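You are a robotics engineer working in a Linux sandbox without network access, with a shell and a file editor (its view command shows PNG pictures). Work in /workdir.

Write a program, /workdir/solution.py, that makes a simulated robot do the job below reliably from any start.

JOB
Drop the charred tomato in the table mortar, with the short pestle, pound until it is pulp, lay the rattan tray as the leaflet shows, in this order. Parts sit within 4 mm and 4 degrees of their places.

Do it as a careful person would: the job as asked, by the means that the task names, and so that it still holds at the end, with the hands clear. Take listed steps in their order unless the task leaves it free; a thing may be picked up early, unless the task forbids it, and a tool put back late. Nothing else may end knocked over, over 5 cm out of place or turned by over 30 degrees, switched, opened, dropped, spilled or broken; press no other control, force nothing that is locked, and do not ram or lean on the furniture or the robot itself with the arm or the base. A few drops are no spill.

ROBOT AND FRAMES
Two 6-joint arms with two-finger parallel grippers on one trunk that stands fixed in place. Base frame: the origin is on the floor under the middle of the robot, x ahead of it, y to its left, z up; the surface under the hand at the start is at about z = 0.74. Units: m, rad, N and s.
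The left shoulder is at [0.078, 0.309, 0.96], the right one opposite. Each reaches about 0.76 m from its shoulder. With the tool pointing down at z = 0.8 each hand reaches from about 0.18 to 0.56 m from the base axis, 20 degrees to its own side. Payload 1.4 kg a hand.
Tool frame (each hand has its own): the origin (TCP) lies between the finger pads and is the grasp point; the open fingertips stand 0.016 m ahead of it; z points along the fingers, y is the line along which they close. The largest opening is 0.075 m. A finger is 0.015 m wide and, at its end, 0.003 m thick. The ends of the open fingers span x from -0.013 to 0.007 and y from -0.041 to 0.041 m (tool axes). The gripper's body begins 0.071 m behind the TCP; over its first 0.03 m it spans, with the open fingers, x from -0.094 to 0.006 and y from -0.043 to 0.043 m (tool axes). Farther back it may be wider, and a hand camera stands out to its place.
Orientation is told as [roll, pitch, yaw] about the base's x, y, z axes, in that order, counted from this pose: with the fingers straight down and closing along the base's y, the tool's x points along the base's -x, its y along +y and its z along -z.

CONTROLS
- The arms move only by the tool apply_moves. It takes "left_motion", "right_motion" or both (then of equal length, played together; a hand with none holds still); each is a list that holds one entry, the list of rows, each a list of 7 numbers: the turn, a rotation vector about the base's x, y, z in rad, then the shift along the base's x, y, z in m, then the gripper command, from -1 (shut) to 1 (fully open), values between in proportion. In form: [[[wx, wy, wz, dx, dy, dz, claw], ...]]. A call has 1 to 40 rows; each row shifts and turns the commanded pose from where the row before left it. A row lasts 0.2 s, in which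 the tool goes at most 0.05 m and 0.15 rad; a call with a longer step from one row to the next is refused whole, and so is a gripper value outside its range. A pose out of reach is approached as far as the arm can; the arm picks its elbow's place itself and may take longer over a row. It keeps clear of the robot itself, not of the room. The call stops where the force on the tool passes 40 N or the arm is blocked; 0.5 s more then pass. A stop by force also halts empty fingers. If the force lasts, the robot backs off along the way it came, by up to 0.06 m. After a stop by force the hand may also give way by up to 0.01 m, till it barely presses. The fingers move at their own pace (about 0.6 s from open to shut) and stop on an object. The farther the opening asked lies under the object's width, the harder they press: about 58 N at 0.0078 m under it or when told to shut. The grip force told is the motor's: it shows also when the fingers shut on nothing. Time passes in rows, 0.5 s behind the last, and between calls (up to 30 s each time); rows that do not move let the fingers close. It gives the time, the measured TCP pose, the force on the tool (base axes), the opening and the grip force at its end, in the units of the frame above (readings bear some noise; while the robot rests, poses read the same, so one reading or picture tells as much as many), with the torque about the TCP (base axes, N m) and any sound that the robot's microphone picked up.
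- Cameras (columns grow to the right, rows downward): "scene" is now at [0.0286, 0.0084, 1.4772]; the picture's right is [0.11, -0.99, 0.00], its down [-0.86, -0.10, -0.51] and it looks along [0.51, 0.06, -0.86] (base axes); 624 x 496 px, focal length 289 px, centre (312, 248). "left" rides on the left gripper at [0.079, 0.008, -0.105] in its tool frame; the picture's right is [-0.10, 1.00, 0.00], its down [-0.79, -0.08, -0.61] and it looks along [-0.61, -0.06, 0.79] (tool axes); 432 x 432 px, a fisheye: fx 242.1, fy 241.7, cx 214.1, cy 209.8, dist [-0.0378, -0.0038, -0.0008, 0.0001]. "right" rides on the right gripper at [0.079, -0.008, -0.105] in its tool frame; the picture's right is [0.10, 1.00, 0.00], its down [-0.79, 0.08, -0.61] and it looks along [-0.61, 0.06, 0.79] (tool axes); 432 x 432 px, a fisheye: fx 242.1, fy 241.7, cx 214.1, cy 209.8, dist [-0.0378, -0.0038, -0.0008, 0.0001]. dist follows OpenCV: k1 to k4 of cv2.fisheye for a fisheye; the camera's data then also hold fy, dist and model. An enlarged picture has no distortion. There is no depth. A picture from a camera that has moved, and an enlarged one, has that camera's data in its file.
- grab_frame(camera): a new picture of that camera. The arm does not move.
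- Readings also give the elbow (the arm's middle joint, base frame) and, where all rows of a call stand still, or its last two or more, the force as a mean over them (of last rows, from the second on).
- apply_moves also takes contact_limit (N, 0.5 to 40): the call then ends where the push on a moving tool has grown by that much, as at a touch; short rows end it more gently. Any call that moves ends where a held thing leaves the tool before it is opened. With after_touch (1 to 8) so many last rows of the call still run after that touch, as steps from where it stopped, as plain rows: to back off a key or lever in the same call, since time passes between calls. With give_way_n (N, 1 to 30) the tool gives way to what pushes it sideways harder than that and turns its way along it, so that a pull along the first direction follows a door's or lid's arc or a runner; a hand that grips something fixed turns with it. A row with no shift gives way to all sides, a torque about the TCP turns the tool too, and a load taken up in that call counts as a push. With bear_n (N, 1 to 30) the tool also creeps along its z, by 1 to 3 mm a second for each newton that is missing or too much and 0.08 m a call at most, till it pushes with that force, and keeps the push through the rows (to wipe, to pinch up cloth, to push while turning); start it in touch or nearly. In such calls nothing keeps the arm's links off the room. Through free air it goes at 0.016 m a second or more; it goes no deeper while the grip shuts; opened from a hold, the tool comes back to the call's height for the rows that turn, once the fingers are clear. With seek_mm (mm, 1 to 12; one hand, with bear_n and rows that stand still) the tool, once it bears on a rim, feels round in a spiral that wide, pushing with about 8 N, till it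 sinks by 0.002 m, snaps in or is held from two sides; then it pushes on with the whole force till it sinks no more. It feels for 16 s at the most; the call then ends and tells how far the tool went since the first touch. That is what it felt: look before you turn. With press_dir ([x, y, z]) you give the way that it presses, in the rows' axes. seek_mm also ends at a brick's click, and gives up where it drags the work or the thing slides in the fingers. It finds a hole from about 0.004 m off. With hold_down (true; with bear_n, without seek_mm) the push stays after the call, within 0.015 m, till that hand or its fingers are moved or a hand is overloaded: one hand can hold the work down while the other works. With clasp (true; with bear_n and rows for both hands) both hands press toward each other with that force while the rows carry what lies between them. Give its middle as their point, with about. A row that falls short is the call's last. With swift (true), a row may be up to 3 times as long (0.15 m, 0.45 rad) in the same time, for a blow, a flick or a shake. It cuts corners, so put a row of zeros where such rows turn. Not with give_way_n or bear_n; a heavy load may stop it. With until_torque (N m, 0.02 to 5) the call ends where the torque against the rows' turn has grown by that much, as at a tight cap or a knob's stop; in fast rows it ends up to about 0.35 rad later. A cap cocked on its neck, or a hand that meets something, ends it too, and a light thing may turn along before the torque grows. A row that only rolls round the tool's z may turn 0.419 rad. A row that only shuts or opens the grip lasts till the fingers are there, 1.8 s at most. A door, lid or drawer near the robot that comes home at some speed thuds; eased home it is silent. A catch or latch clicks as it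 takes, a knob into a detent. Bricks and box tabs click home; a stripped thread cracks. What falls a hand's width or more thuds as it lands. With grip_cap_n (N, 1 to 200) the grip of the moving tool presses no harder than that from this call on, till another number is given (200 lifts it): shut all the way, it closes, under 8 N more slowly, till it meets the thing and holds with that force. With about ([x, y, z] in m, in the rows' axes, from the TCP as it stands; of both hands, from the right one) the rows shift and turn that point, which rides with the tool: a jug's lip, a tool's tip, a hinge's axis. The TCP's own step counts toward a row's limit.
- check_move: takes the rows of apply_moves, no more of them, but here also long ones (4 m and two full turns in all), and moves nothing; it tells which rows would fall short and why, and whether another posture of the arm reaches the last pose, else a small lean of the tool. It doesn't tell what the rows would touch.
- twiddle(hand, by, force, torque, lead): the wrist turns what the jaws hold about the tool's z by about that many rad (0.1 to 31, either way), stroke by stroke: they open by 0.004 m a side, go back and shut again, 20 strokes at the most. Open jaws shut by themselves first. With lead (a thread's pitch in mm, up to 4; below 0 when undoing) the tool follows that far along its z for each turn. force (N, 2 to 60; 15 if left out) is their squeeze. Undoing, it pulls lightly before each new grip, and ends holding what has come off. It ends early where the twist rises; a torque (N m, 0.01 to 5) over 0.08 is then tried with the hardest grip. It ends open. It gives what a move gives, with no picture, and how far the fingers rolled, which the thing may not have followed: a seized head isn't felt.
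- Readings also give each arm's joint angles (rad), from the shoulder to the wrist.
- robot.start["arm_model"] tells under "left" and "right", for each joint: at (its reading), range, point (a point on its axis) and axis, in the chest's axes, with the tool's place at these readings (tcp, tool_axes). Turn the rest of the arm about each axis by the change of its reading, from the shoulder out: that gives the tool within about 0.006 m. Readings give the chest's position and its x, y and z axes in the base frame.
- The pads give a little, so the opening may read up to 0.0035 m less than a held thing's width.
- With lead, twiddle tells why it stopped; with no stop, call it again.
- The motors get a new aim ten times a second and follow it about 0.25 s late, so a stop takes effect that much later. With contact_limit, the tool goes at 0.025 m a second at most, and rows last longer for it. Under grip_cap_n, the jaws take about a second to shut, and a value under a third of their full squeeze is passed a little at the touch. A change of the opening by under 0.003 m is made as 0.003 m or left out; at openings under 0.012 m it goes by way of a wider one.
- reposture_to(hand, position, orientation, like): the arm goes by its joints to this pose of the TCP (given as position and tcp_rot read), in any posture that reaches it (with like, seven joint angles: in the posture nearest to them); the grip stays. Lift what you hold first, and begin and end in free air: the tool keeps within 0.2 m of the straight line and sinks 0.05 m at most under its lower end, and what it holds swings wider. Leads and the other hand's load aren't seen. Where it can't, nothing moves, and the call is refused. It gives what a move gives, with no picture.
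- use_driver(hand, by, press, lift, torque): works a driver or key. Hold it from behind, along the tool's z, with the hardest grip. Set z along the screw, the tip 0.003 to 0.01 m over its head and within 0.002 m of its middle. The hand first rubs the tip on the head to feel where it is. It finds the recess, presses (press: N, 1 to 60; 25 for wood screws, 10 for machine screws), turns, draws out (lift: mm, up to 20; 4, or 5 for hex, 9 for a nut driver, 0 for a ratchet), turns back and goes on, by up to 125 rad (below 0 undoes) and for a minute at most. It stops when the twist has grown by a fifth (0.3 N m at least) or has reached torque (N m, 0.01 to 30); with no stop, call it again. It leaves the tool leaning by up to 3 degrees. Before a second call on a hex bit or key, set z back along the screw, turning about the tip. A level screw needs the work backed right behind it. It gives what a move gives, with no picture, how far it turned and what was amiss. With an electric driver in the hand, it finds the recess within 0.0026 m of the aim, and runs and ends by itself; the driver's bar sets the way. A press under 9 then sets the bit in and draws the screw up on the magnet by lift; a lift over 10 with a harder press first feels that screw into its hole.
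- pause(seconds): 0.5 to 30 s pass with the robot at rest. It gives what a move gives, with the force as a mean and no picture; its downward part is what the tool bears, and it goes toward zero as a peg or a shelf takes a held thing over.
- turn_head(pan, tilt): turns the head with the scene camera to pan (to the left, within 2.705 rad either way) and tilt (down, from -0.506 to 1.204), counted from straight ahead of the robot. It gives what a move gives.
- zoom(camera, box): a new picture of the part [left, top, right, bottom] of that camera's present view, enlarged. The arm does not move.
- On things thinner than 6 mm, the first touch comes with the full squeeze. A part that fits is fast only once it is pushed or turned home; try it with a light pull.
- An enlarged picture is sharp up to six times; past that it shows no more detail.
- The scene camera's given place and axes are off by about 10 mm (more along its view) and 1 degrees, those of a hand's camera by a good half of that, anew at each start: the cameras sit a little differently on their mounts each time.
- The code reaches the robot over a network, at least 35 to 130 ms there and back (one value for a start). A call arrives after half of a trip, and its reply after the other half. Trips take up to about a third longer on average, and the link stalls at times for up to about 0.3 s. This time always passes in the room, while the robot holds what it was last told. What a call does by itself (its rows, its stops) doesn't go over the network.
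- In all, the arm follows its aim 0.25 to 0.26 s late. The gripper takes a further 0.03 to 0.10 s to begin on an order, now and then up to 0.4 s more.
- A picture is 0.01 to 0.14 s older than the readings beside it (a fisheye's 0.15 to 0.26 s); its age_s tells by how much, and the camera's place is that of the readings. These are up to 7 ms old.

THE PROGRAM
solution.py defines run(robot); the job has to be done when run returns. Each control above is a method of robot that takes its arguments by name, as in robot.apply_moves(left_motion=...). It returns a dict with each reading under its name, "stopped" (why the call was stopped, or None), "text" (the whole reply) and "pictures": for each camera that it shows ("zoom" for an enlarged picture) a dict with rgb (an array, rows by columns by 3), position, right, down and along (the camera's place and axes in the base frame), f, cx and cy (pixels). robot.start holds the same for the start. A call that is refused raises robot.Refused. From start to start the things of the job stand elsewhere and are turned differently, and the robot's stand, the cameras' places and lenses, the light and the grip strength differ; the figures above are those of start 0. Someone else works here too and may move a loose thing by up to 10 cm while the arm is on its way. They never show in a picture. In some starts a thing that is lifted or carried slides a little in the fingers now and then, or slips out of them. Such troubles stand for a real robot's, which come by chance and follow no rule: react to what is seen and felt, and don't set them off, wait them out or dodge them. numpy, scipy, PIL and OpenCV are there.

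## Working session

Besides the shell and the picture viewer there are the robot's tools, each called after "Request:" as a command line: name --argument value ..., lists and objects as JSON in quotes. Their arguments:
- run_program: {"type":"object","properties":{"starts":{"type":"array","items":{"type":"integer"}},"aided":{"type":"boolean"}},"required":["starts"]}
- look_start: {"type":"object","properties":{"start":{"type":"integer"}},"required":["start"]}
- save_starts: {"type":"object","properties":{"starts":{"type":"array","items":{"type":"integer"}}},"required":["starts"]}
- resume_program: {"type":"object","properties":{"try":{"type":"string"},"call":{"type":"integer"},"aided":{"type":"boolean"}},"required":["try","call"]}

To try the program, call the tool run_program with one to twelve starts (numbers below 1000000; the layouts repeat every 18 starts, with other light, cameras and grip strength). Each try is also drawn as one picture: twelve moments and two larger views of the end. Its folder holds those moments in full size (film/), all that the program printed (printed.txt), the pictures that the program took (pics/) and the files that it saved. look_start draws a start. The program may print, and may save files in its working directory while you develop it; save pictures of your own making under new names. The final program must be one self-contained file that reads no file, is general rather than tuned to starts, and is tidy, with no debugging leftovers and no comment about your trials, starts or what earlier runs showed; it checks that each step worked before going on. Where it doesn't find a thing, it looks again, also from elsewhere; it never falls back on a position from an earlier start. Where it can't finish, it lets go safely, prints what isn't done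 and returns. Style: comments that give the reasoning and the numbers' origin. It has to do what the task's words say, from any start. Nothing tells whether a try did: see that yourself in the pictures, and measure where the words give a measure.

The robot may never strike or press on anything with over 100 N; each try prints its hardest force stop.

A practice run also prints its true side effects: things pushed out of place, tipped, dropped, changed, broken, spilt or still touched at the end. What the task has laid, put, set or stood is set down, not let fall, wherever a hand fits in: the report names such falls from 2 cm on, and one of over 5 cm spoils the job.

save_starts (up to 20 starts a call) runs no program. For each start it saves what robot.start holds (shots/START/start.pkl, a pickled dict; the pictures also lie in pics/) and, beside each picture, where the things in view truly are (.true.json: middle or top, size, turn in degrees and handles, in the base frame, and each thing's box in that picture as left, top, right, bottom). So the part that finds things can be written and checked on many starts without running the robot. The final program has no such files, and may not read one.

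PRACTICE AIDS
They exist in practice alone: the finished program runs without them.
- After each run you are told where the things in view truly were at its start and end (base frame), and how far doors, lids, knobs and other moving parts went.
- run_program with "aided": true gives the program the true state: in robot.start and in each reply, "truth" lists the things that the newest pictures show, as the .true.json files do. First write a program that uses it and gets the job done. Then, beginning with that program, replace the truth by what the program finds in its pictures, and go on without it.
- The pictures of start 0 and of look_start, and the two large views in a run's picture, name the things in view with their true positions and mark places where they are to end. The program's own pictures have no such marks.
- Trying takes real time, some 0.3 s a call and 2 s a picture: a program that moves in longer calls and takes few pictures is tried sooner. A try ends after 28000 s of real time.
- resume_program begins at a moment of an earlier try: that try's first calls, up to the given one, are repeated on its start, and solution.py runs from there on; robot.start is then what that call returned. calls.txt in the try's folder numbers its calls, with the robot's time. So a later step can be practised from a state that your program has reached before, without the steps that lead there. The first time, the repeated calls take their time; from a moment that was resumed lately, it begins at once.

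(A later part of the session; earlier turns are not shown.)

View /workdir/dev/a.png

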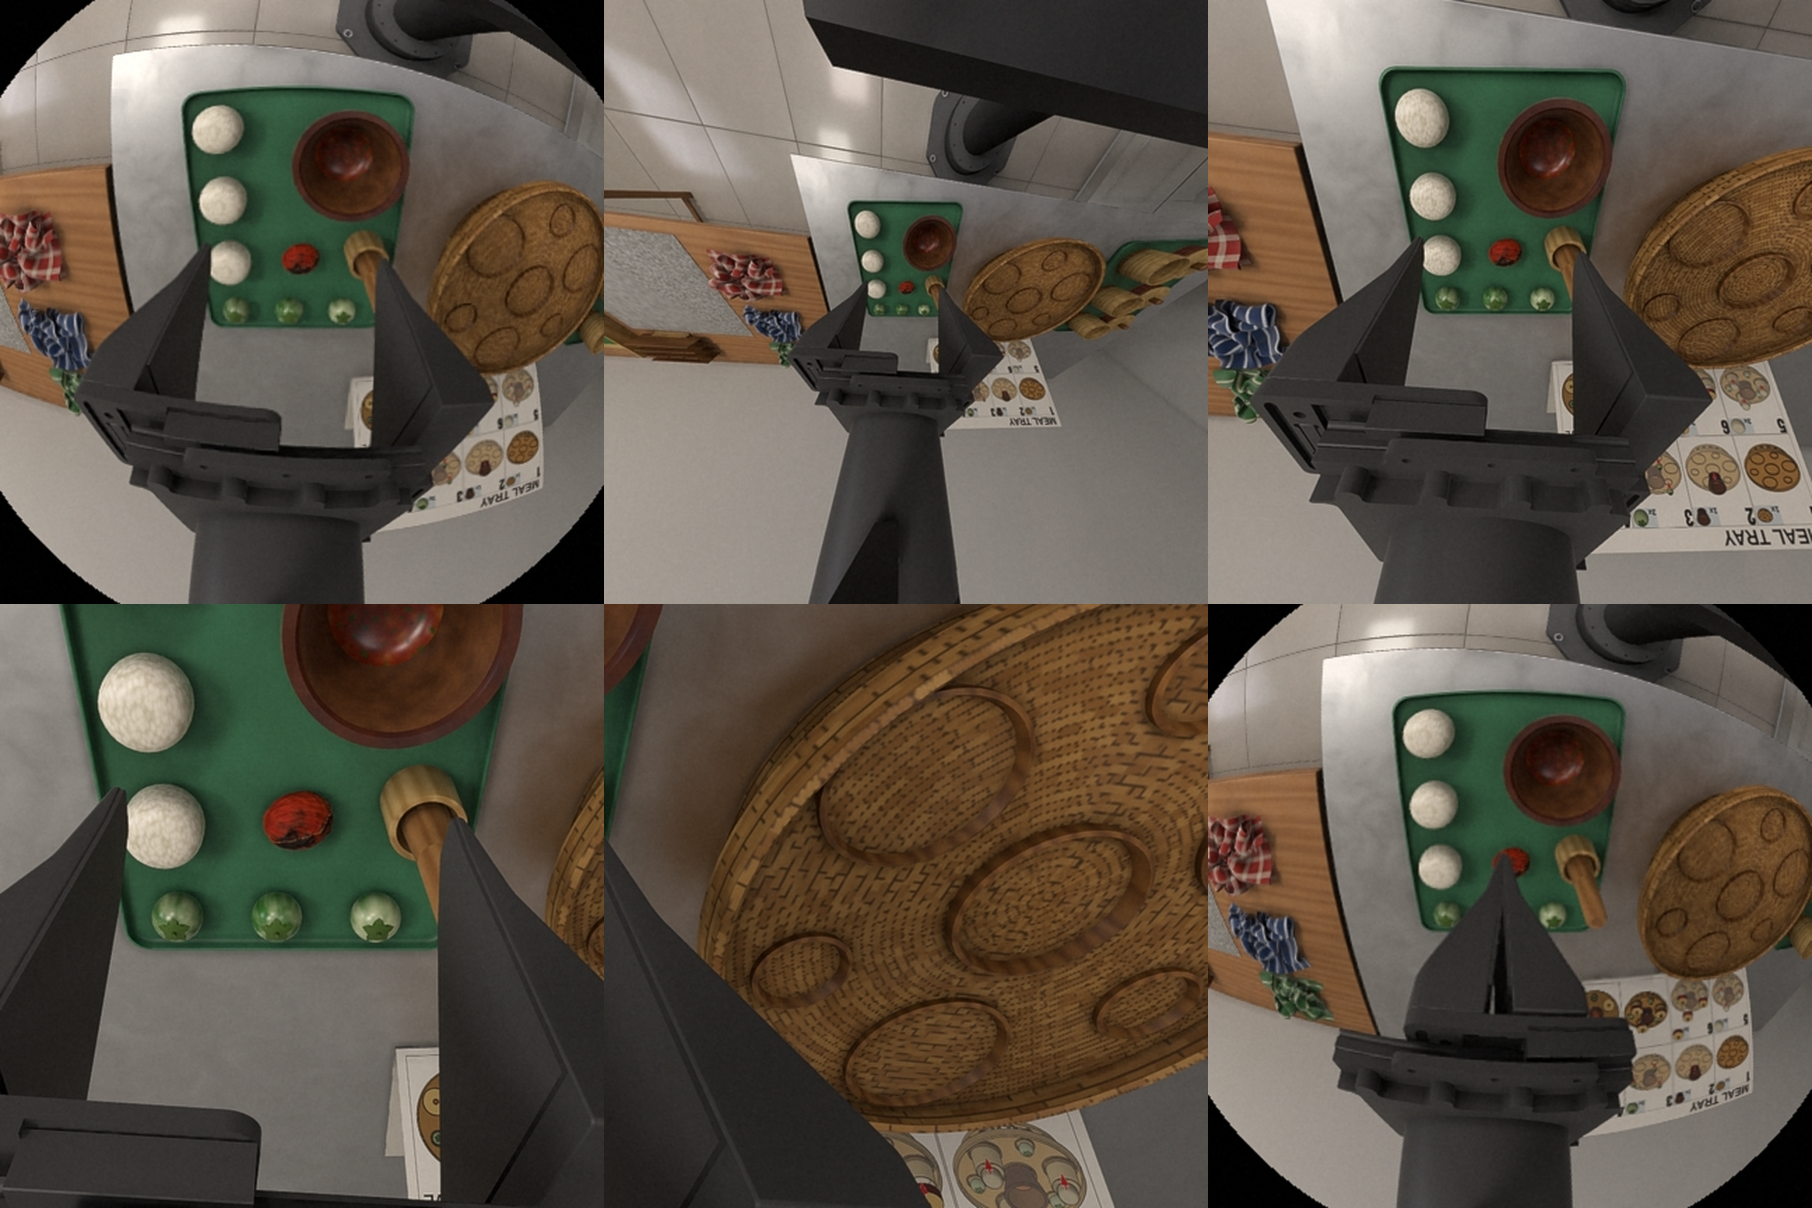

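```bash
cd /workdir; mkdir -p dev/src; cat > dev/kin.py <<'EOF'
import numpy as np
from scipy.spatial.transform import Rotation
DOWN = np.diag([-1.0, 1.0, -1.0])
SIDE = {'left': 1.0, 'right': -1.0}
def rot(v): return Rotation.from_rotvec(np.asarray(v,float)).as_matrix()
def rotvec(R): return Rotation.from_matrix(R).as_rotvec()
def rx(a): c,s=np.cos(a),np.sin(a); return np.array([[1,0,0],[0,c,-s],[0,s,c]])
def ry(a): c,s=np.cos(a),np.sin(a); return np.array([[c,0,s],[0,1,0],[-s,0,c]])
def rz(a): c,s=np.cos(a),np.sin(a); return np.array([[c,-s,0],[s,c,0],[0,0,1]])
def rpy(r): return rz(r[2])@ry(r[1])@rx(r[0])@DOWN
UPPER=0.264; FORE=np.hypot(0.245,0.06); FORE_RISE=np.arctan2(0.06,0.245)
WRIST=np.array([-0.044,0,-0.1663])
LO=np.array([-2.58,-1.536,-1.536,-3.107,-1.536,-2.059]); HI=np.array([2.58,2.059,1.483,-0.035,1.536,2.059])
def base(hand): return np.array([0.06,0.3*SIDE[hand],0.96])
def ik(hand,p,R):
    """q: yaw(+z), shoulder, elbow, wrist pitch (+y), roll (+x), spin (+z)"""
    w=p+R@WRIST-base(hand)
    q0=np.arctan2(w[1],w[0])
    M=rz(-q0)@R@DOWN
    a=-np.arcsin(np.clip(M[1,2],-1,1)); phi=np.arctan2(M[0,2],M[2,2]); b=np.arctan2(M[1,0],M[1,1])
    r=np.hypot(w[0],w[1])-0.02+0.074*np.sin(phi); z=w[2]+0.074*np.cos(phi)
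    d=np.hypot(r,z)
    if d>UPPER+FORE-1e-4 or d<0.05: return None
    q1=np.arctan2(r,z)-np.arccos((UPPER**2+d*d-FORE**2)/(2*UPPER*d))
    q2=np.pi/2+FORE_RISE-np.arccos((UPPER**2+FORE**2-d*d)/(2*UPPER*FORE))
    return np.array([q0,q1,q2,phi-q1-q2,a,b])
def chain(hand,q):
    p=base(hand); pts=[p]; R=rz(q[0]); ax=[R[:,2]]
    p=p+R@[0.02,0,0]; pts.append(p); ax.append(R[:,1]); R=R@ry(q[1])
    p=p+R@[0,0,UPPER]; pts.append(p); ax.append(R[:,1]); R=R@ry(q[2])
    p=p+R@[0.245,0,0.06]; pts.append(p); ax.append(R[:,1]); R=R@ry(q[3])
    p=p+R@[0,0,-0.074]; pts.append(p); ax.append(R[:,0]); R=R@rx(q[4])
    pts.append(p); ax.append(R[:,2]); R=R@rz(q[5])@DOWN
    return p-R@WRIST,R,np.array(pts),np.array(ax)
def fk(hand,q): return chain(hand,q)[:2]
def from_read(hand,j):
    s=-SIDE[hand]
    return np.array([s*j[0],j[1],j[3]-np.pi/2,j[4]-np.pi/2,-s*(j[5]-np.pi/2),-s*j[6]])
def margin(q):
    if q is None: return -1
    return min((q-LO).min(),(HI-q).min(), q[2]+np.pi/2-FORE_RISE-0.25)
def orient(az,tilt,spin=0): return rz(az)@ry(-tilt)@rz(spin)@DOWN
if __name__=='__main__':
    np.set_printoptions(precision=3,suppress=True,linewidth=200)
    print(ik('right',np.array([0.2343,-0.4935,1.0207]),rpy([-0.021,0.002,0])),from_read('right',[-0.716,0.073,0.0,1.588,1.468,1.588,-0.716]))
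    print(ik('left',np.array([0.2837,0.429,1.018]),rpy([0.012,0.002,0])),from_read('left',[-0.442,0.101,0.0,1.569,1.468,1.583,-0.442]))
    for spin in (0,np.pi/2,2.0):
      print('spin',spin,'min tilt by distance from yaw axis',np.arange(0.25,0.76,0.025))
      for z in (0.765,0.8,0.83,0.87,0.9,0.93,0.96,1.0):
        row=[]
        for d in np.arange(0.25,0.76,0.025):
            t=next((t for t in range(0,91) if margin(ik('right',base('right')*[1,1,0]+[d,0,z],orient(0,np.radians(t),spin)))>0.03),-1)
            row.append(t)
        print(z,np.array(row))
EOF
python3 dev/kin.py
```

```text
[-0.715  0.073  0.017 -0.103 -0.017  0.716] [-0.716  0.073  0.017 -0.103 -0.017  0.716]
[ 0.443  0.101 -0.002 -0.102  0.012 -0.443] [ 0.442  0.101 -0.002 -0.103  0.012 -0.442]
spin 0 min tilt by distance from yaw axis [0.25  0.275 0.3   0.325 0.35  0.375 0.4   0.425 0.45  0.475 0.5   0.525 0.55  0.575 0.6   0.625 0.65  0.675 0.7   0.725 0.75 ]
0.765 [ 0  0  0  0  0  0  0  0  0  0  4 10 16 22 28 34 40 47 55 64 -1]
0.8 [ 0  0  0  0  0  0  0  0  0  0  5 11 17 23 29 34 41 47 55 63 76]
0.83 [ 0  0  0  0  0  0  0  0  0  0  7 12 18 24 30 36 42 48 55 64 75]
0.87 [ 0  0  0  0  0  0  0  0  0  3  9 15 21 26 32 38 44 50 57 65 75]
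0.9 [ 0  0  0  0  0  0  0  0  0  6 12 17 23 28 34 40 45 52 58 66 76]
0.93 [ 0  0  0  0  0  0  0  0  4  9 15 20 26 31 36 42 48 54 60 68 77]
0.96 [ 0  0  0  0  0  0  0  4  8 12 18 23 29 34 39 45 50 56 63 70 79]
1.0 [ 0  0  0  0  1  4  7 10 13 18 23 28 33 38 44 49 54 60 66 74 83]
spin 1.5707963267948966 min tilt by distance from yaw axis [0.25  0.275 0.3   0.325 0.35  0.375 0.4   0.425 0.45  0.475 0.5   0.525 0.55  0.575 0.6   0.625 0.65  0.675 0.7   0.725 0.75 ]
0.765 [ 0  0  0  0  0  0  0  0  0  0  0  0  6 12 18 24 31 38 46 56 -1]
0.8 [ 0  0  0  0  0  0  0  0  0  0  0  1  7 13 19 25 31 38 46 55 71]
0.83 [ 0  0  0  0  0  0  0  0  0  0  0  2  8 14 20 26 32 39 46 55 68]
0.87 [ 0  0  0  0  0  0  0  0  0  0  0  5 11 16 22 28 34 40 48 56 67]
0.9 [ 0  0  0  0  0  0  0  0  0  0  2  7 13 19 24 30 36 42 49 57 68]
0.93 [ 0  0  0  0  0  0  0  0  0  1  5 10 16 21 27 32 38 44 51 59 69]
0.96 [ 0  0  0  0  0  0  0  0  1  5  8 13 19 24 29 35 41 47 53 61 71]
1.0 [ 0  0  0  0  0  0  2  4  7 10 13 18 23 28 34 39 45 51 57 65 75]
spin 2.0 min tilt by distance from yaw axis [0.25  0.275 0.3   0.325 0.35  0.375 0.4   0.425 0.45  0.475 0.5   0.525 0.55  0.575 0.6   0.625 0.65  0.675 0.7   0.725 0.75 ]
0.765 [ 0  0  0  0  0  0  0  0  0  0  0  0  1  7 13 20 26 33 41 52 -1]
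0.8 [ 0  0  0  0  0  0  0  0  0  0  0  0  2  8 14 20 27 34 41 50 66]
0.83 [ 0  0  0  0  0  0  0  0  0  0  0  0  4 10 15 21 28 34 42 50 63]
0.87 [ 0  0  0  0  0  0  0  0  0  0  0  0  6 12 18 23 30 36 43 51 62]
0.9 [ 0  0  0  0  0  0  0  0  0  0  0  3  8 14 20 25 31 38 45 52 63]
0.93 [ 0  0  0  0  0  0  0  0  0  0  2  6 11 17 22 28 34 40 46 54 64]
0.96 [ 0  0  0  0  0  0  0  0  0  2  5  9 14 20 25 30 36 42 49 56 66]
1.0 [ 0  0  0  0  0  0  0  2  5  7 10 14 19 24 29 35 40 46 53 60 70]
```

```bash
cd /workdir; python3 - <<'EOF'
src=open('dev/kin.py').read().split("if __name__")[0]
src+='''
import pickle,time
def proj(c,p):
    d=np.array(p)-c['position']; z=d@c['along']
    return np.array([c['cx']+c['f']*(d@c['right'])/z, c['cy']+c['f']*(d@c['down'])/z]), z
def run(robot):
    t0=time.time()
    s=robot.start; cam=s['pictures']['scene']; T=s['truth']; log=[]; st={'r':s}
    g=lambda n:[np.array(t['centre']) for t in T if t['name']==n]
    cmd={h:(np.array(s[h+'_position']),DOWN.copy()) for h in SIDE}
    grip={'left':1,'right':1}
    def rec(kind,o):
        log.append(dict(kind=kind,pic=list(o['pictures'].values())[0],read={k:v for k,v in st['r'].items() if k not in('pictures','truth','arm_model')},cmd=dict(cmd)))
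    def zoom(p,r,kind='scene'):
        uv,z=proj(cam,p); h=r*cam['f']/z
        try: rec(kind,robot.zoom(camera='scene',box=[float(uv[0]-h),float(uv[1]-h),float(uv[0]+h),float(uv[1]+h)]))
        except robot.Refused as e: print(e)
    def go(**tg):
        qs={h:(ik(h,*cmd[h]),ik(h,*tg[h])) for h in tg}
        n=int(max(max(np.abs(b-a).max()/0.11,np.linalg.norm(rotvec(tg[h][1]@cmd[h][1].T))/0.11,np.linalg.norm(tg[h][0]-cmd[h][0])/0.035) for h,(a,b) in qs.items()))+1
        kw={}
        for h,(a,b) in qs.items():
            rows=[]
            for k in range(1,n+1):
                p,R=fk(h,a+(b-a)*k/n); rows.append([*rotvec(R@cmd[h][1].T),*(p-cmd[h][0]),grip[h]]); cmd[h]=(p,R)
            rows+=[[0]*6+[grip[h]]]*2
            kw[h+'_motion']=[[[float(x) for x in r] for r in rows]]
        r=robot.apply_moves(**kw); st['r']=r
        if r['stopped'] or 'reach' in r['text']: print(r['stopped'],[l for l in r['text'].split('\\n') if 'reach' in l])
    def pose(h,p,spin=0,extra=0):
        p=np.array(p,float); d=p-base(h); az=np.arctan2(d[1],d[0])
        t=next(t for t in range(0,91) if margin(ik(h,p,orient(az,np.radians(t),spin)))>0.06)
        return p,orient(az,np.radians(t+extra),spin)
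    park={h:pose(h,[0.24,0.55*SIDE[h],1.02]) for h in SIDE}
    go(**park)
    tr=g('rattan tray')[0]; bs=g('rice basket'); ls=g('basket lid'); to=g('charred tomato')[0]; mo=g('table mortar')[0]
    rec('scene',robot.grab_frame(camera='scene'))
    zoom(tr+[0,0,.03],0.18); zoom((bs[1]+ls[1])/2,0.19); zoom(to+[-.04,0,0],0.19); zoom(tr,0.45)
    for c in (mo,to+[.04,0,.02],bs[0],ls[0],tr+[.06,0,.03],tr+[-.06,.06,.03],tr+[-.06,-.06,.03]): zoom(c,0.11)
    for h in ('left','right'):
        m=(bs[1]+ls[1])/2 if h=='left' else to+[-.04,0,0]
        sd=SIDE[h]; xy=lambda c,dx,dy,z:[c[0]+dx,c[1]+dy*sd,z]
        L=[pose(h,xy(m,-.13,0,.97)),pose(h,xy(m,-.13,0,.97),1.5),pose(h,xy(m,-.13,0,.97),-1.5),pose(h,xy(m,-.1,0,.93),0,25),pose(h,xy(m,0,.05,.92)),pose(h,xy(m,.11,.05,.93)),
           pose(h,xy(m,.11,0,.95),1.5),pose(h,xy(tr,.06,.1,.95)),pose(h,xy(tr,.09,0,.95)),pose(h,xy(tr,0,0,.93)),pose(h,xy(tr,0,0,.93),1.0),pose(h,xy(tr,0,0,.93),-1.0),pose(h,xy(tr,-.11,0,.93)),pose(h,xy(tr,-.05,.1,.93))]
        for i,P in enumerate(L):
            go(**{h:P}); rec(h,robot.grab_frame(camera=h))
            if i in(0,5,8,9,13): rec(h,robot.zoom(camera=h,box=[86,50,346,310]))
            if i in(0,1,2,9,10,11): zoom(P[0]-0.07*P[1][:,2],0.13,'see_'+h)
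        P=L[-1]
        for d in ([0,.02,0],[0,-.02,0],[.02,0,0],[-.02,0,0],[0,0,.02]):
            go(**{h:(P[0]+d,P[1]@ry(0.1*(d[0]>0 or d[2]>0)*-1))}); go(**{h:P}); rec(h,robot.zoom(camera=h,box=[86,50,346,310]))
        for gp in (0,-0.9,1):
            grip[h]=gp; go(**{h:P}); rec(h,robot.zoom(camera=h,box=[86,100,346,360]))
        go(**{h:pose(h,[.33,.3*sd,1.0])})
        go(**{h:park[h]})
    pickle.dump(dict(log=log,truth=T),open('log.pkl','wb'))
    print(time.time()-t0)
'''
open('solution.py','w').write(src); open('dev/survey.py','w').write(src)
EOF
```

```text
(no output)
```

Request:
run_program --starts '[0,3,14]' --aided true

```text
start 0: the program crashed; ended at 129 s after 114 calls; force stops 0; side effects: none; picture: runs/004_start0/film.png
truly, at the start (base frame, m): charred tomato middle [0.548, -0.279, 0.761], turned -68.0 degrees; table mortar middle [0.406, -0.24, 0.786], turned -88.0 degrees; short pestle middle [0.535, -0.197, 0.815], turned -88.0 degrees; rattan tray middle [0.537, 0.037, 0.783], turned -91.0 degrees; rice basket middle [0.402, 0.325, 0.779], turned -91.0 degrees; sticky rice ball middle [0.381, -0.376, 0.767], turned -88.0 degrees; basket lid middle [0.404, 0.445, 0.771], turned -91.0 degrees; round aubergine middle [0.634, -0.367, 0.762], turned -88.0 degrees; rice basket middle [0.514, 0.324, 0.779], turned -91.0 degrees; sticky rice ball middle [0.466, -0.373, 0.767], turned -88.0 degrees; basket lid middle [0.516, 0.444, 0.771], turned -91.0 degrees; round aubergine middle [0.631, -0.292, 0.762], turned -88.0 degrees; rice basket middle [0.626, 0.322, 0.779], turned -91.0 degrees; sticky rice ball middle [0.551, -0.37, 0.767], turned -88.0 degrees; basket lid middle [0.628, 0.442, 0.771], turned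 -91.0 degrees; round aubergine middle [0.629, -0.217, 0.762], turned -88.0 degrees
truly, at the end (base frame, m): charred tomato middle [0.548, -0.279, 0.761], turned -68.0 degrees; table mortar middle [0.406, -0.24, 0.786], turned -88.0 degrees; short pestle middle [0.535, -0.197, 0.815], turned -88.0 degrees; rattan tray middle [0.537, 0.037, 0.783], turned -91.0 degrees; rice basket middle [0.402, 0.325, 0.779], turned -91.0 degrees; sticky rice ball middle [0.381, -0.376, 0.767], turned -88.0 degrees; basket lid middle [0.404, 0.445, 0.771], turned -91.0 degrees; round aubergine middle [0.634, -0.367, 0.762], turned -88.0 degrees; rice basket middle [0.514, 0.324, 0.779], turned -91.0 degrees; sticky rice ball middle [0.466, -0.373, 0.767], turned -88.0 degrees; basket lid middle [0.516, 0.444, 0.771], turned -91.0 degrees; round aubergine middle [0.631, -0.292, 0.762], turned -88.0 degrees; rice basket middle [0.626, 0.322, 0.779], turned -91.0 degrees; sticky rice ball middle [0.551, -0.37, 0.767], turned -88.0 degrees; basket lid middle [0.628, 0.442, 0.771], turned -91.0 degrees; round aubergine middle [0.629, -0.217, 0.762], turned -88.0 degrees
Traceback (most recent call last):
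  File "solution.py", line 93, in run
    go(**{h:(P[0]+d,P[1]@ry(0.1*(d[0]>0 or d[2]>0)*-1))}); go(**{h:P}); rec(h,robot.zoom(camera=h,box=[86,50,346,310]))
    ~~^^^^^^^^^^^^^^^^^^^^^^^^^^^^^^^^^^^^^^^^^^^^^^^^^^^
  File "solution.py", line 62, in go
    n=int(max(max(np.abs(b-a).max()/0.11,np.linalg.norm(rotvec(tg[h][1]@cmd[h][1].T))/0.11,np.linalg.norm(tg[h][0]-cmd[h][0])/0.035) for h,(a,b) in qs.items()))+1
          ~~~^^^^^^^^^^^^^^^^^^^^^^^^^^^^^^^^^^^^^^^^^^^^^^^^^^^^^^^^^^^^^^^^^^^^^^^^^^^^^^^^^^^^^^^^^^^^^^^^^^^^^^^^^^^^^^^^^^^^^^^^^^^^^^^^^^^^^^^^^^^^^^^^^^
  File "solution.py", line 62, in <genexpr>
    n=int(max(max(np.abs(b-a).max()/0.11,np.linalg.norm(rotvec(tg[h][1]@cmd[h][1].T))/0.11,np.linalg.norm(tg[h][0]-cmd[h][0])/0.035) for h,(a,b) in qs.items()))+1
                         ~^~
TypeError: unsupported operand type(s) for -: 'NoneType' and 'float'

start 3: the program ran to its end; ended at 145 s after 137 calls; force stops 0; side effects: none; picture: runs/004_start3/film.png
truly, at the start (base frame, m): charred tomato middle [0.456, -0.244, 0.761], turned -63.0 degrees; table mortar middle [0.311, -0.217, 0.786], turned -83.0 degrees; short pestle middle [0.435, -0.163, 0.815], turned -83.0 degrees; rattan tray middle [0.413, 0.092, 0.783], turned -93.0 degrees; rice basket middle [0.307, 0.434, 0.779], turned -96.0 degrees; sticky rice ball middle [0.299, -0.355, 0.767], turned -83.0 degrees; basket lid middle [0.32, 0.554, 0.771], turned -96.0 degrees; round aubergine middle [0.55, -0.322, 0.762], turned -83.0 degrees; rice basket middle [0.419, 0.422, 0.779], turned -96.0 degrees; sticky rice ball middle [0.383, -0.344, 0.767], turned -83.0 degrees; basket lid middle [0.432, 0.541, 0.771], turned -96.0 degrees; round aubergine middle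 [0.54, -0.248, 0.762], turned -83.0 degrees; rice basket middle [0.53, 0.41, 0.779], turned -96.0 degrees; sticky rice ball middle [0.468, -0.333, 0.767], turned -83.0 degrees; basket lid middle [0.543, 0.529, 0.771], turned -96.0 degrees; round aubergine middle [0.531, -0.173, 0.762], turned -83.0 degrees
truly, at the end (base frame, m): charred tomato middle [0.456, -0.244, 0.761], turned -63.0 degrees; table mortar middle [0.311, -0.217, 0.786], turned -83.0 degrees; short pestle middle [0.435, -0.163, 0.815], turned -83.0 degrees; rattan tray middle [0.413, 0.092, 0.783], turned -93.0 degrees; rice basket middle [0.307, 0.434, 0.779], turned -96.0 degrees; sticky rice ball middle [0.299, -0.355, 0.767], turned -83.0 degrees; basket lid middle [0.32, 0.554, 0.771], turned -96.0 degrees; round aubergine middle [0.55, -0.322, 0.762], turned -83.0 degrees; rice basket middle [0.419, 0.422, 0.779], turned -96.0 degrees; sticky rice ball middle [0.383, -0.344, 0.767], turned -83.0 degrees; basket lid middle [0.432, 0.541, 0.771], turned -96.0 degrees; round aubergine middle [0.54, -0.248, 0.762], turned -83.0 degrees; rice basket middle [0.53, 0.41, 0.779], turned -96.0 degrees; sticky rice ball middle [0.468, -0.333, 0.767], turned -83.0 degrees; basket lid middle [0.543, 0.529, 0.771], turned -96.0 degrees; round aubergine middle [0.531, -0.173, 0.762], turned -83.0 degrees
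308.6449451446533

start 14: the program crashed; ended at 122 s after 114 calls; force stops 0; side effects: none; picture: runs/004_start14/film.png
truly, at the start (base frame, m): charred tomato middle [0.55, -0.25, 0.761], turned -66.0 degrees; table mortar middle [0.407, -0.216, 0.786], turned -86.0 degrees; short pestle middle [0.533, -0.168, 0.815], turned -86.0 degrees; rattan tray middle [0.53, 0.086, 0.783], turned -95.0 degrees; rice basket middle [0.401, 0.38, 0.779], turned -95.0 degrees; sticky rice ball middle [0.387, -0.353, 0.767], turned -86.0 degrees; basket lid middle [0.411, 0.5, 0.771], turned -95.0 degrees; round aubergine middle [0.64, -0.333, 0.762], turned -86.0 degrees; rice basket middle [0.513, 0.371, 0.779], turned -95.0 degrees; sticky rice ball middle [0.472, -0.346, 0.767], turned -86.0 degrees; basket lid middle [0.522, 0.491, 0.771], turned -95.0 degrees; round aubergine middle [0.634, -0.258, 0.762], turned -86.0 degrees; rice basket middle [0.624, 0.362, 0.779], turned -95.0 degrees; sticky rice ball middle [0.557, -0.34, 0.767], turned -86.0 degrees; basket lid middle [0.634, 0.481, 0.771], turned -95.0 degrees; round aubergine middle [0.628, -0.183, 0.762], turned -86.0 degrees
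truly, at the end (base frame, m): charred tomato middle [0.55, -0.25, 0.761], turned -66.0 degrees; table mortar middle [0.407, -0.216, 0.786], turned -86.0 degrees; short pestle middle [0.533, -0.168, 0.815], turned -86.0 degrees; rattan tray middle [0.53, 0.086, 0.783], turned -95.0 degrees; rice basket middle [0.401, 0.38, 0.779], turned -95.0 degrees; basket lid middle [0.411, 0.5, 0.771], turned -95.0 degrees; round aubergine middle [0.64, -0.333, 0.762], turned -86.0 degrees; rice basket middle [0.513, 0.371, 0.779], turned -95.0 degrees; sticky rice ball middle [0.472, -0.346, 0.767], turned -86.0 degrees; basket lid middle [0.522, 0.491, 0.771], turned -95.0 degrees; round aubergine middle [0.634, -0.258, 0.762], turned -86.0 degrees; rice basket middle [0.624, 0.362, 0.779], turned -95.0 degrees; sticky rice ball middle [0.557, -0.34, 0.767], turned -86.0 degrees; basket lid middle [0.634, 0.481, 0.771], turned -95.0 degrees; round aubergine middle [0.628, -0.183, 0.762], turned -86.0 degrees; serving tray middle [0.505, -0.258, 0.762], turned -86.0 degrees
Traceback (most recent call last):
  File "solution.py", line 93, in run
    go(**{h:(P[0]+d,P[1]@ry(0.1*(d[0]>0 or d[2]>0)*-1))}); go(**{h:P}); rec(h,robot.zoom(camera=h,box=[86,50,346,310]))
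    ~~^^^^^^^^^^^^^^^^^^^^^^^^^^^^^^^^^^^^^^^^^^^^^^^^^^^
  File "solution.py", line 62, in go
    n=int(max(max(np.abs(b-a).max()/0.11,np.linalg.norm(rotvec(tg[h][1]@cmd[h][1].T))/0.11,np.linalg.norm(tg[h][0]-cmd[h][0])/0.035) for h,(a,b) in qs.items()))+1
          ~~~^^^^^^^^^^^^^^^^^^^^^^^^^^^^^^^^^^^^^^^^^^^^^^^^^^^^^^^^^^^^^^^^^^^^^^^^^^^^^^^^^^^^^^^^^^^^^^^^^^^^^^^^^^^^^^^^^^^^^^^^^^^^^^^^^^^^^^^^^^^^^^^^^^
  File "solution.py", line 62, in <genexpr>
    n=int(max(max(np.abs(b-a).max()/0.11,np.linalg.norm(rotvec(tg[h][1]@cmd[h][1].T))/0.11,np.linalg.norm(tg[h][0]-cmd[h][0])/0.035) for h,(a,b) in qs.items()))+1
                         ~^~
TypeError: unsupported operand type(s) for -: 'NoneType' and 'float'
```

```bash
cd /workdir; python3 - <<'EOF'
import pickle,sys,numpy as np
from PIL import Image
L=pickle.load(open('runs/004_start3/log.pkl','rb'))['log']
def m(ims,out,cols):
    h,w=ims[0].shape[:2]; W=np.zeros((h*((len(ims)+cols-1)//cols),w*cols,3),np.uint8)
    for k,i in enumerate(ims): W[h*(k//cols):h*(k//cols+1),w*(k%cols):w*(k%cols+1)]=i
    Image.fromarray(W).save(out)
m([l['pic']['rgb'] for l in L if l['kind'].startswith('see_')][:9],'dev/a.png',3)
m([l['pic']['rgb'] for l in L if l['kind']=='left' and 'dist' in l['pic']][:12],'dev/b.png',4)
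np.set_printoptions(precision=1,suppress=True)
sys.path.insert(0,'dev'); from kin import *
for l in L:
    h=l['kind']
    if h in SIDE and 'dist' in l['pic']:
        r=l['read']; print(h,np.round(l['cmd'][h][0]*1000),(np.array(r[h+'_position'])-l['cmd'][h][0])*1000,np.degrees(rotvec(rpy(r[h+'_tcp_rot'])@l['cmd'][h][1].T)),r[h+'_mean force'])
EOF
```

```text
left [296. 482. 970.] [-0.3  0.7  0. ] [0.7 0.4 0.4] [1.02, 1.03, 0.45]
left [296. 482. 970.] [ 0.4 -0.8 -0.7] [-0.4  1.1  0.1] [0.64, 0.73, 0.34]
left [296. 482. 970.] [ 0.   0.4 -0.5] [ 0.7 -0.6  0.6] [0.95, 0.85, -0.04]
left [325. 482. 930.] [ 0.4  0.1 -0.1] [0.6 0.5 0.2] [1.42, 1.17, 0.15]
left [426. 532. 920.] [2.6 1.7 5.2] [ 1.5 -0.4  0.5] [-2.02, -0.93, -0.62]
left [536. 532. 930.] [ 0.6 -0.8 -0.1] [0.7 0.7 0.5] [0.42, 0.49, -0.07]
left [535. 482. 950.] [ 0.4  0.1 -2. ] [ 0.1  1.2 -0. ] [-0.86, -0.69, -1.0]
left [473. 192. 950.] [ 0.1  0.2 -2.8] [ 0.9 -0.2  0.9] [3.22, -0.46, 0.86]
left [503.  92. 950.] [-2.1  1.   2.5] [ 0.5 -0.1  0.5] [-1.93, 0.59, -0.73]
left [413.  92. 930.] [-3.1  4.4 -7.9] [1.5 0.2 0.3] [2.02, -0.94, -0.45]
left [413.  92. 930.] [ 0.7 -0.9 -2.7] [ 1.2  0.5 -0.1] [4.04, -2.64, 0.71]
left [413.  92. 930.] [-0.4  0.9 -1.5] [ 0.2 -0.8  0.6] [1.43, -0.51, 0.21]
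left [303.  92. 930.] [ 0.8 -0.2 -0.5] [ 0.7 -0.4  0.2] [2.02, -1.06, 0.63]
left [363. 192. 930.] [ 0.8 -1.7 -2. ] [ 1.  -0.4  0.6] [0.86, -0.15, 0.16]
right [ 286. -244.  970.] [-0.7 -0.8 -0.6] [0.2 0.3 0. ] [1.03, -0.37, 0.82]
right [ 286. -244.  970.] [ 1.2 -0.3 -0.4] [ 0.1  0.2 -0.1] [1.48, 0.38, 0.6]
right [ 286. -244.  970.] [-0.1 -0.1 -0.7] [ 0.  -0.1  0.5] [0.76, 0.55, 0.36]
right [ 316. -244.  930.] [-0.7  0.1 -0.7] [ 0.3  0.3 -0.5] [1.28, 0.37, 0.51]
right [ 416. -294.  920.] [-0.3  1.7  0.1] [ 0.1 -0.1  0.4] [-2.26, 0.37, -1.15]
right [ 526. -294.  930.] [-0.1  0.7  0.8] [0.1 0.1 0.3] [-0.93, 0.24, -0.22]
right [ 526. -244.  950.] [ 0.5 -0.8 -4.4] [-0.1  0.7 -0.3] [4.61, 0.6, 1.21]
right [473.  -8. 950.] [ 0.1 -0.2  0.5] [0.1 0.1 0.2] [-3.72, -2.61, -1.54]
right [503.  92. 950.] [ 0.5 -0.8  0. ] [0.1 0.3 0. ] [-2.38, -2.3, -0.85]
right [413.  92. 930.] [ 0.8 -1.5 -0.5] [ 0.   0.1 -0.1] [-0.6, -0.45, -0.26]
right [413.  92. 930.] [ 1.2 -1.1  2.2] [ 0.3 -0.  -0.4] [-1.69, -2.24, -0.79]
right [413.  92. 930.] [-0.8  0.7 -3.8] [-0.3  0.1  0.6] [-0.45, -0.3, -0.49]
right [303.  92. 930.] [ 0.2 -0.6 -2.1] [-0.   0.4 -0.4] [-0.28, -1.42, -0.63]
right [363.  -8. 930.] [-1.1  1.5 -2.4] [-0.3  0.5  0.2] [-0.71, -0.97, -1.06]
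```

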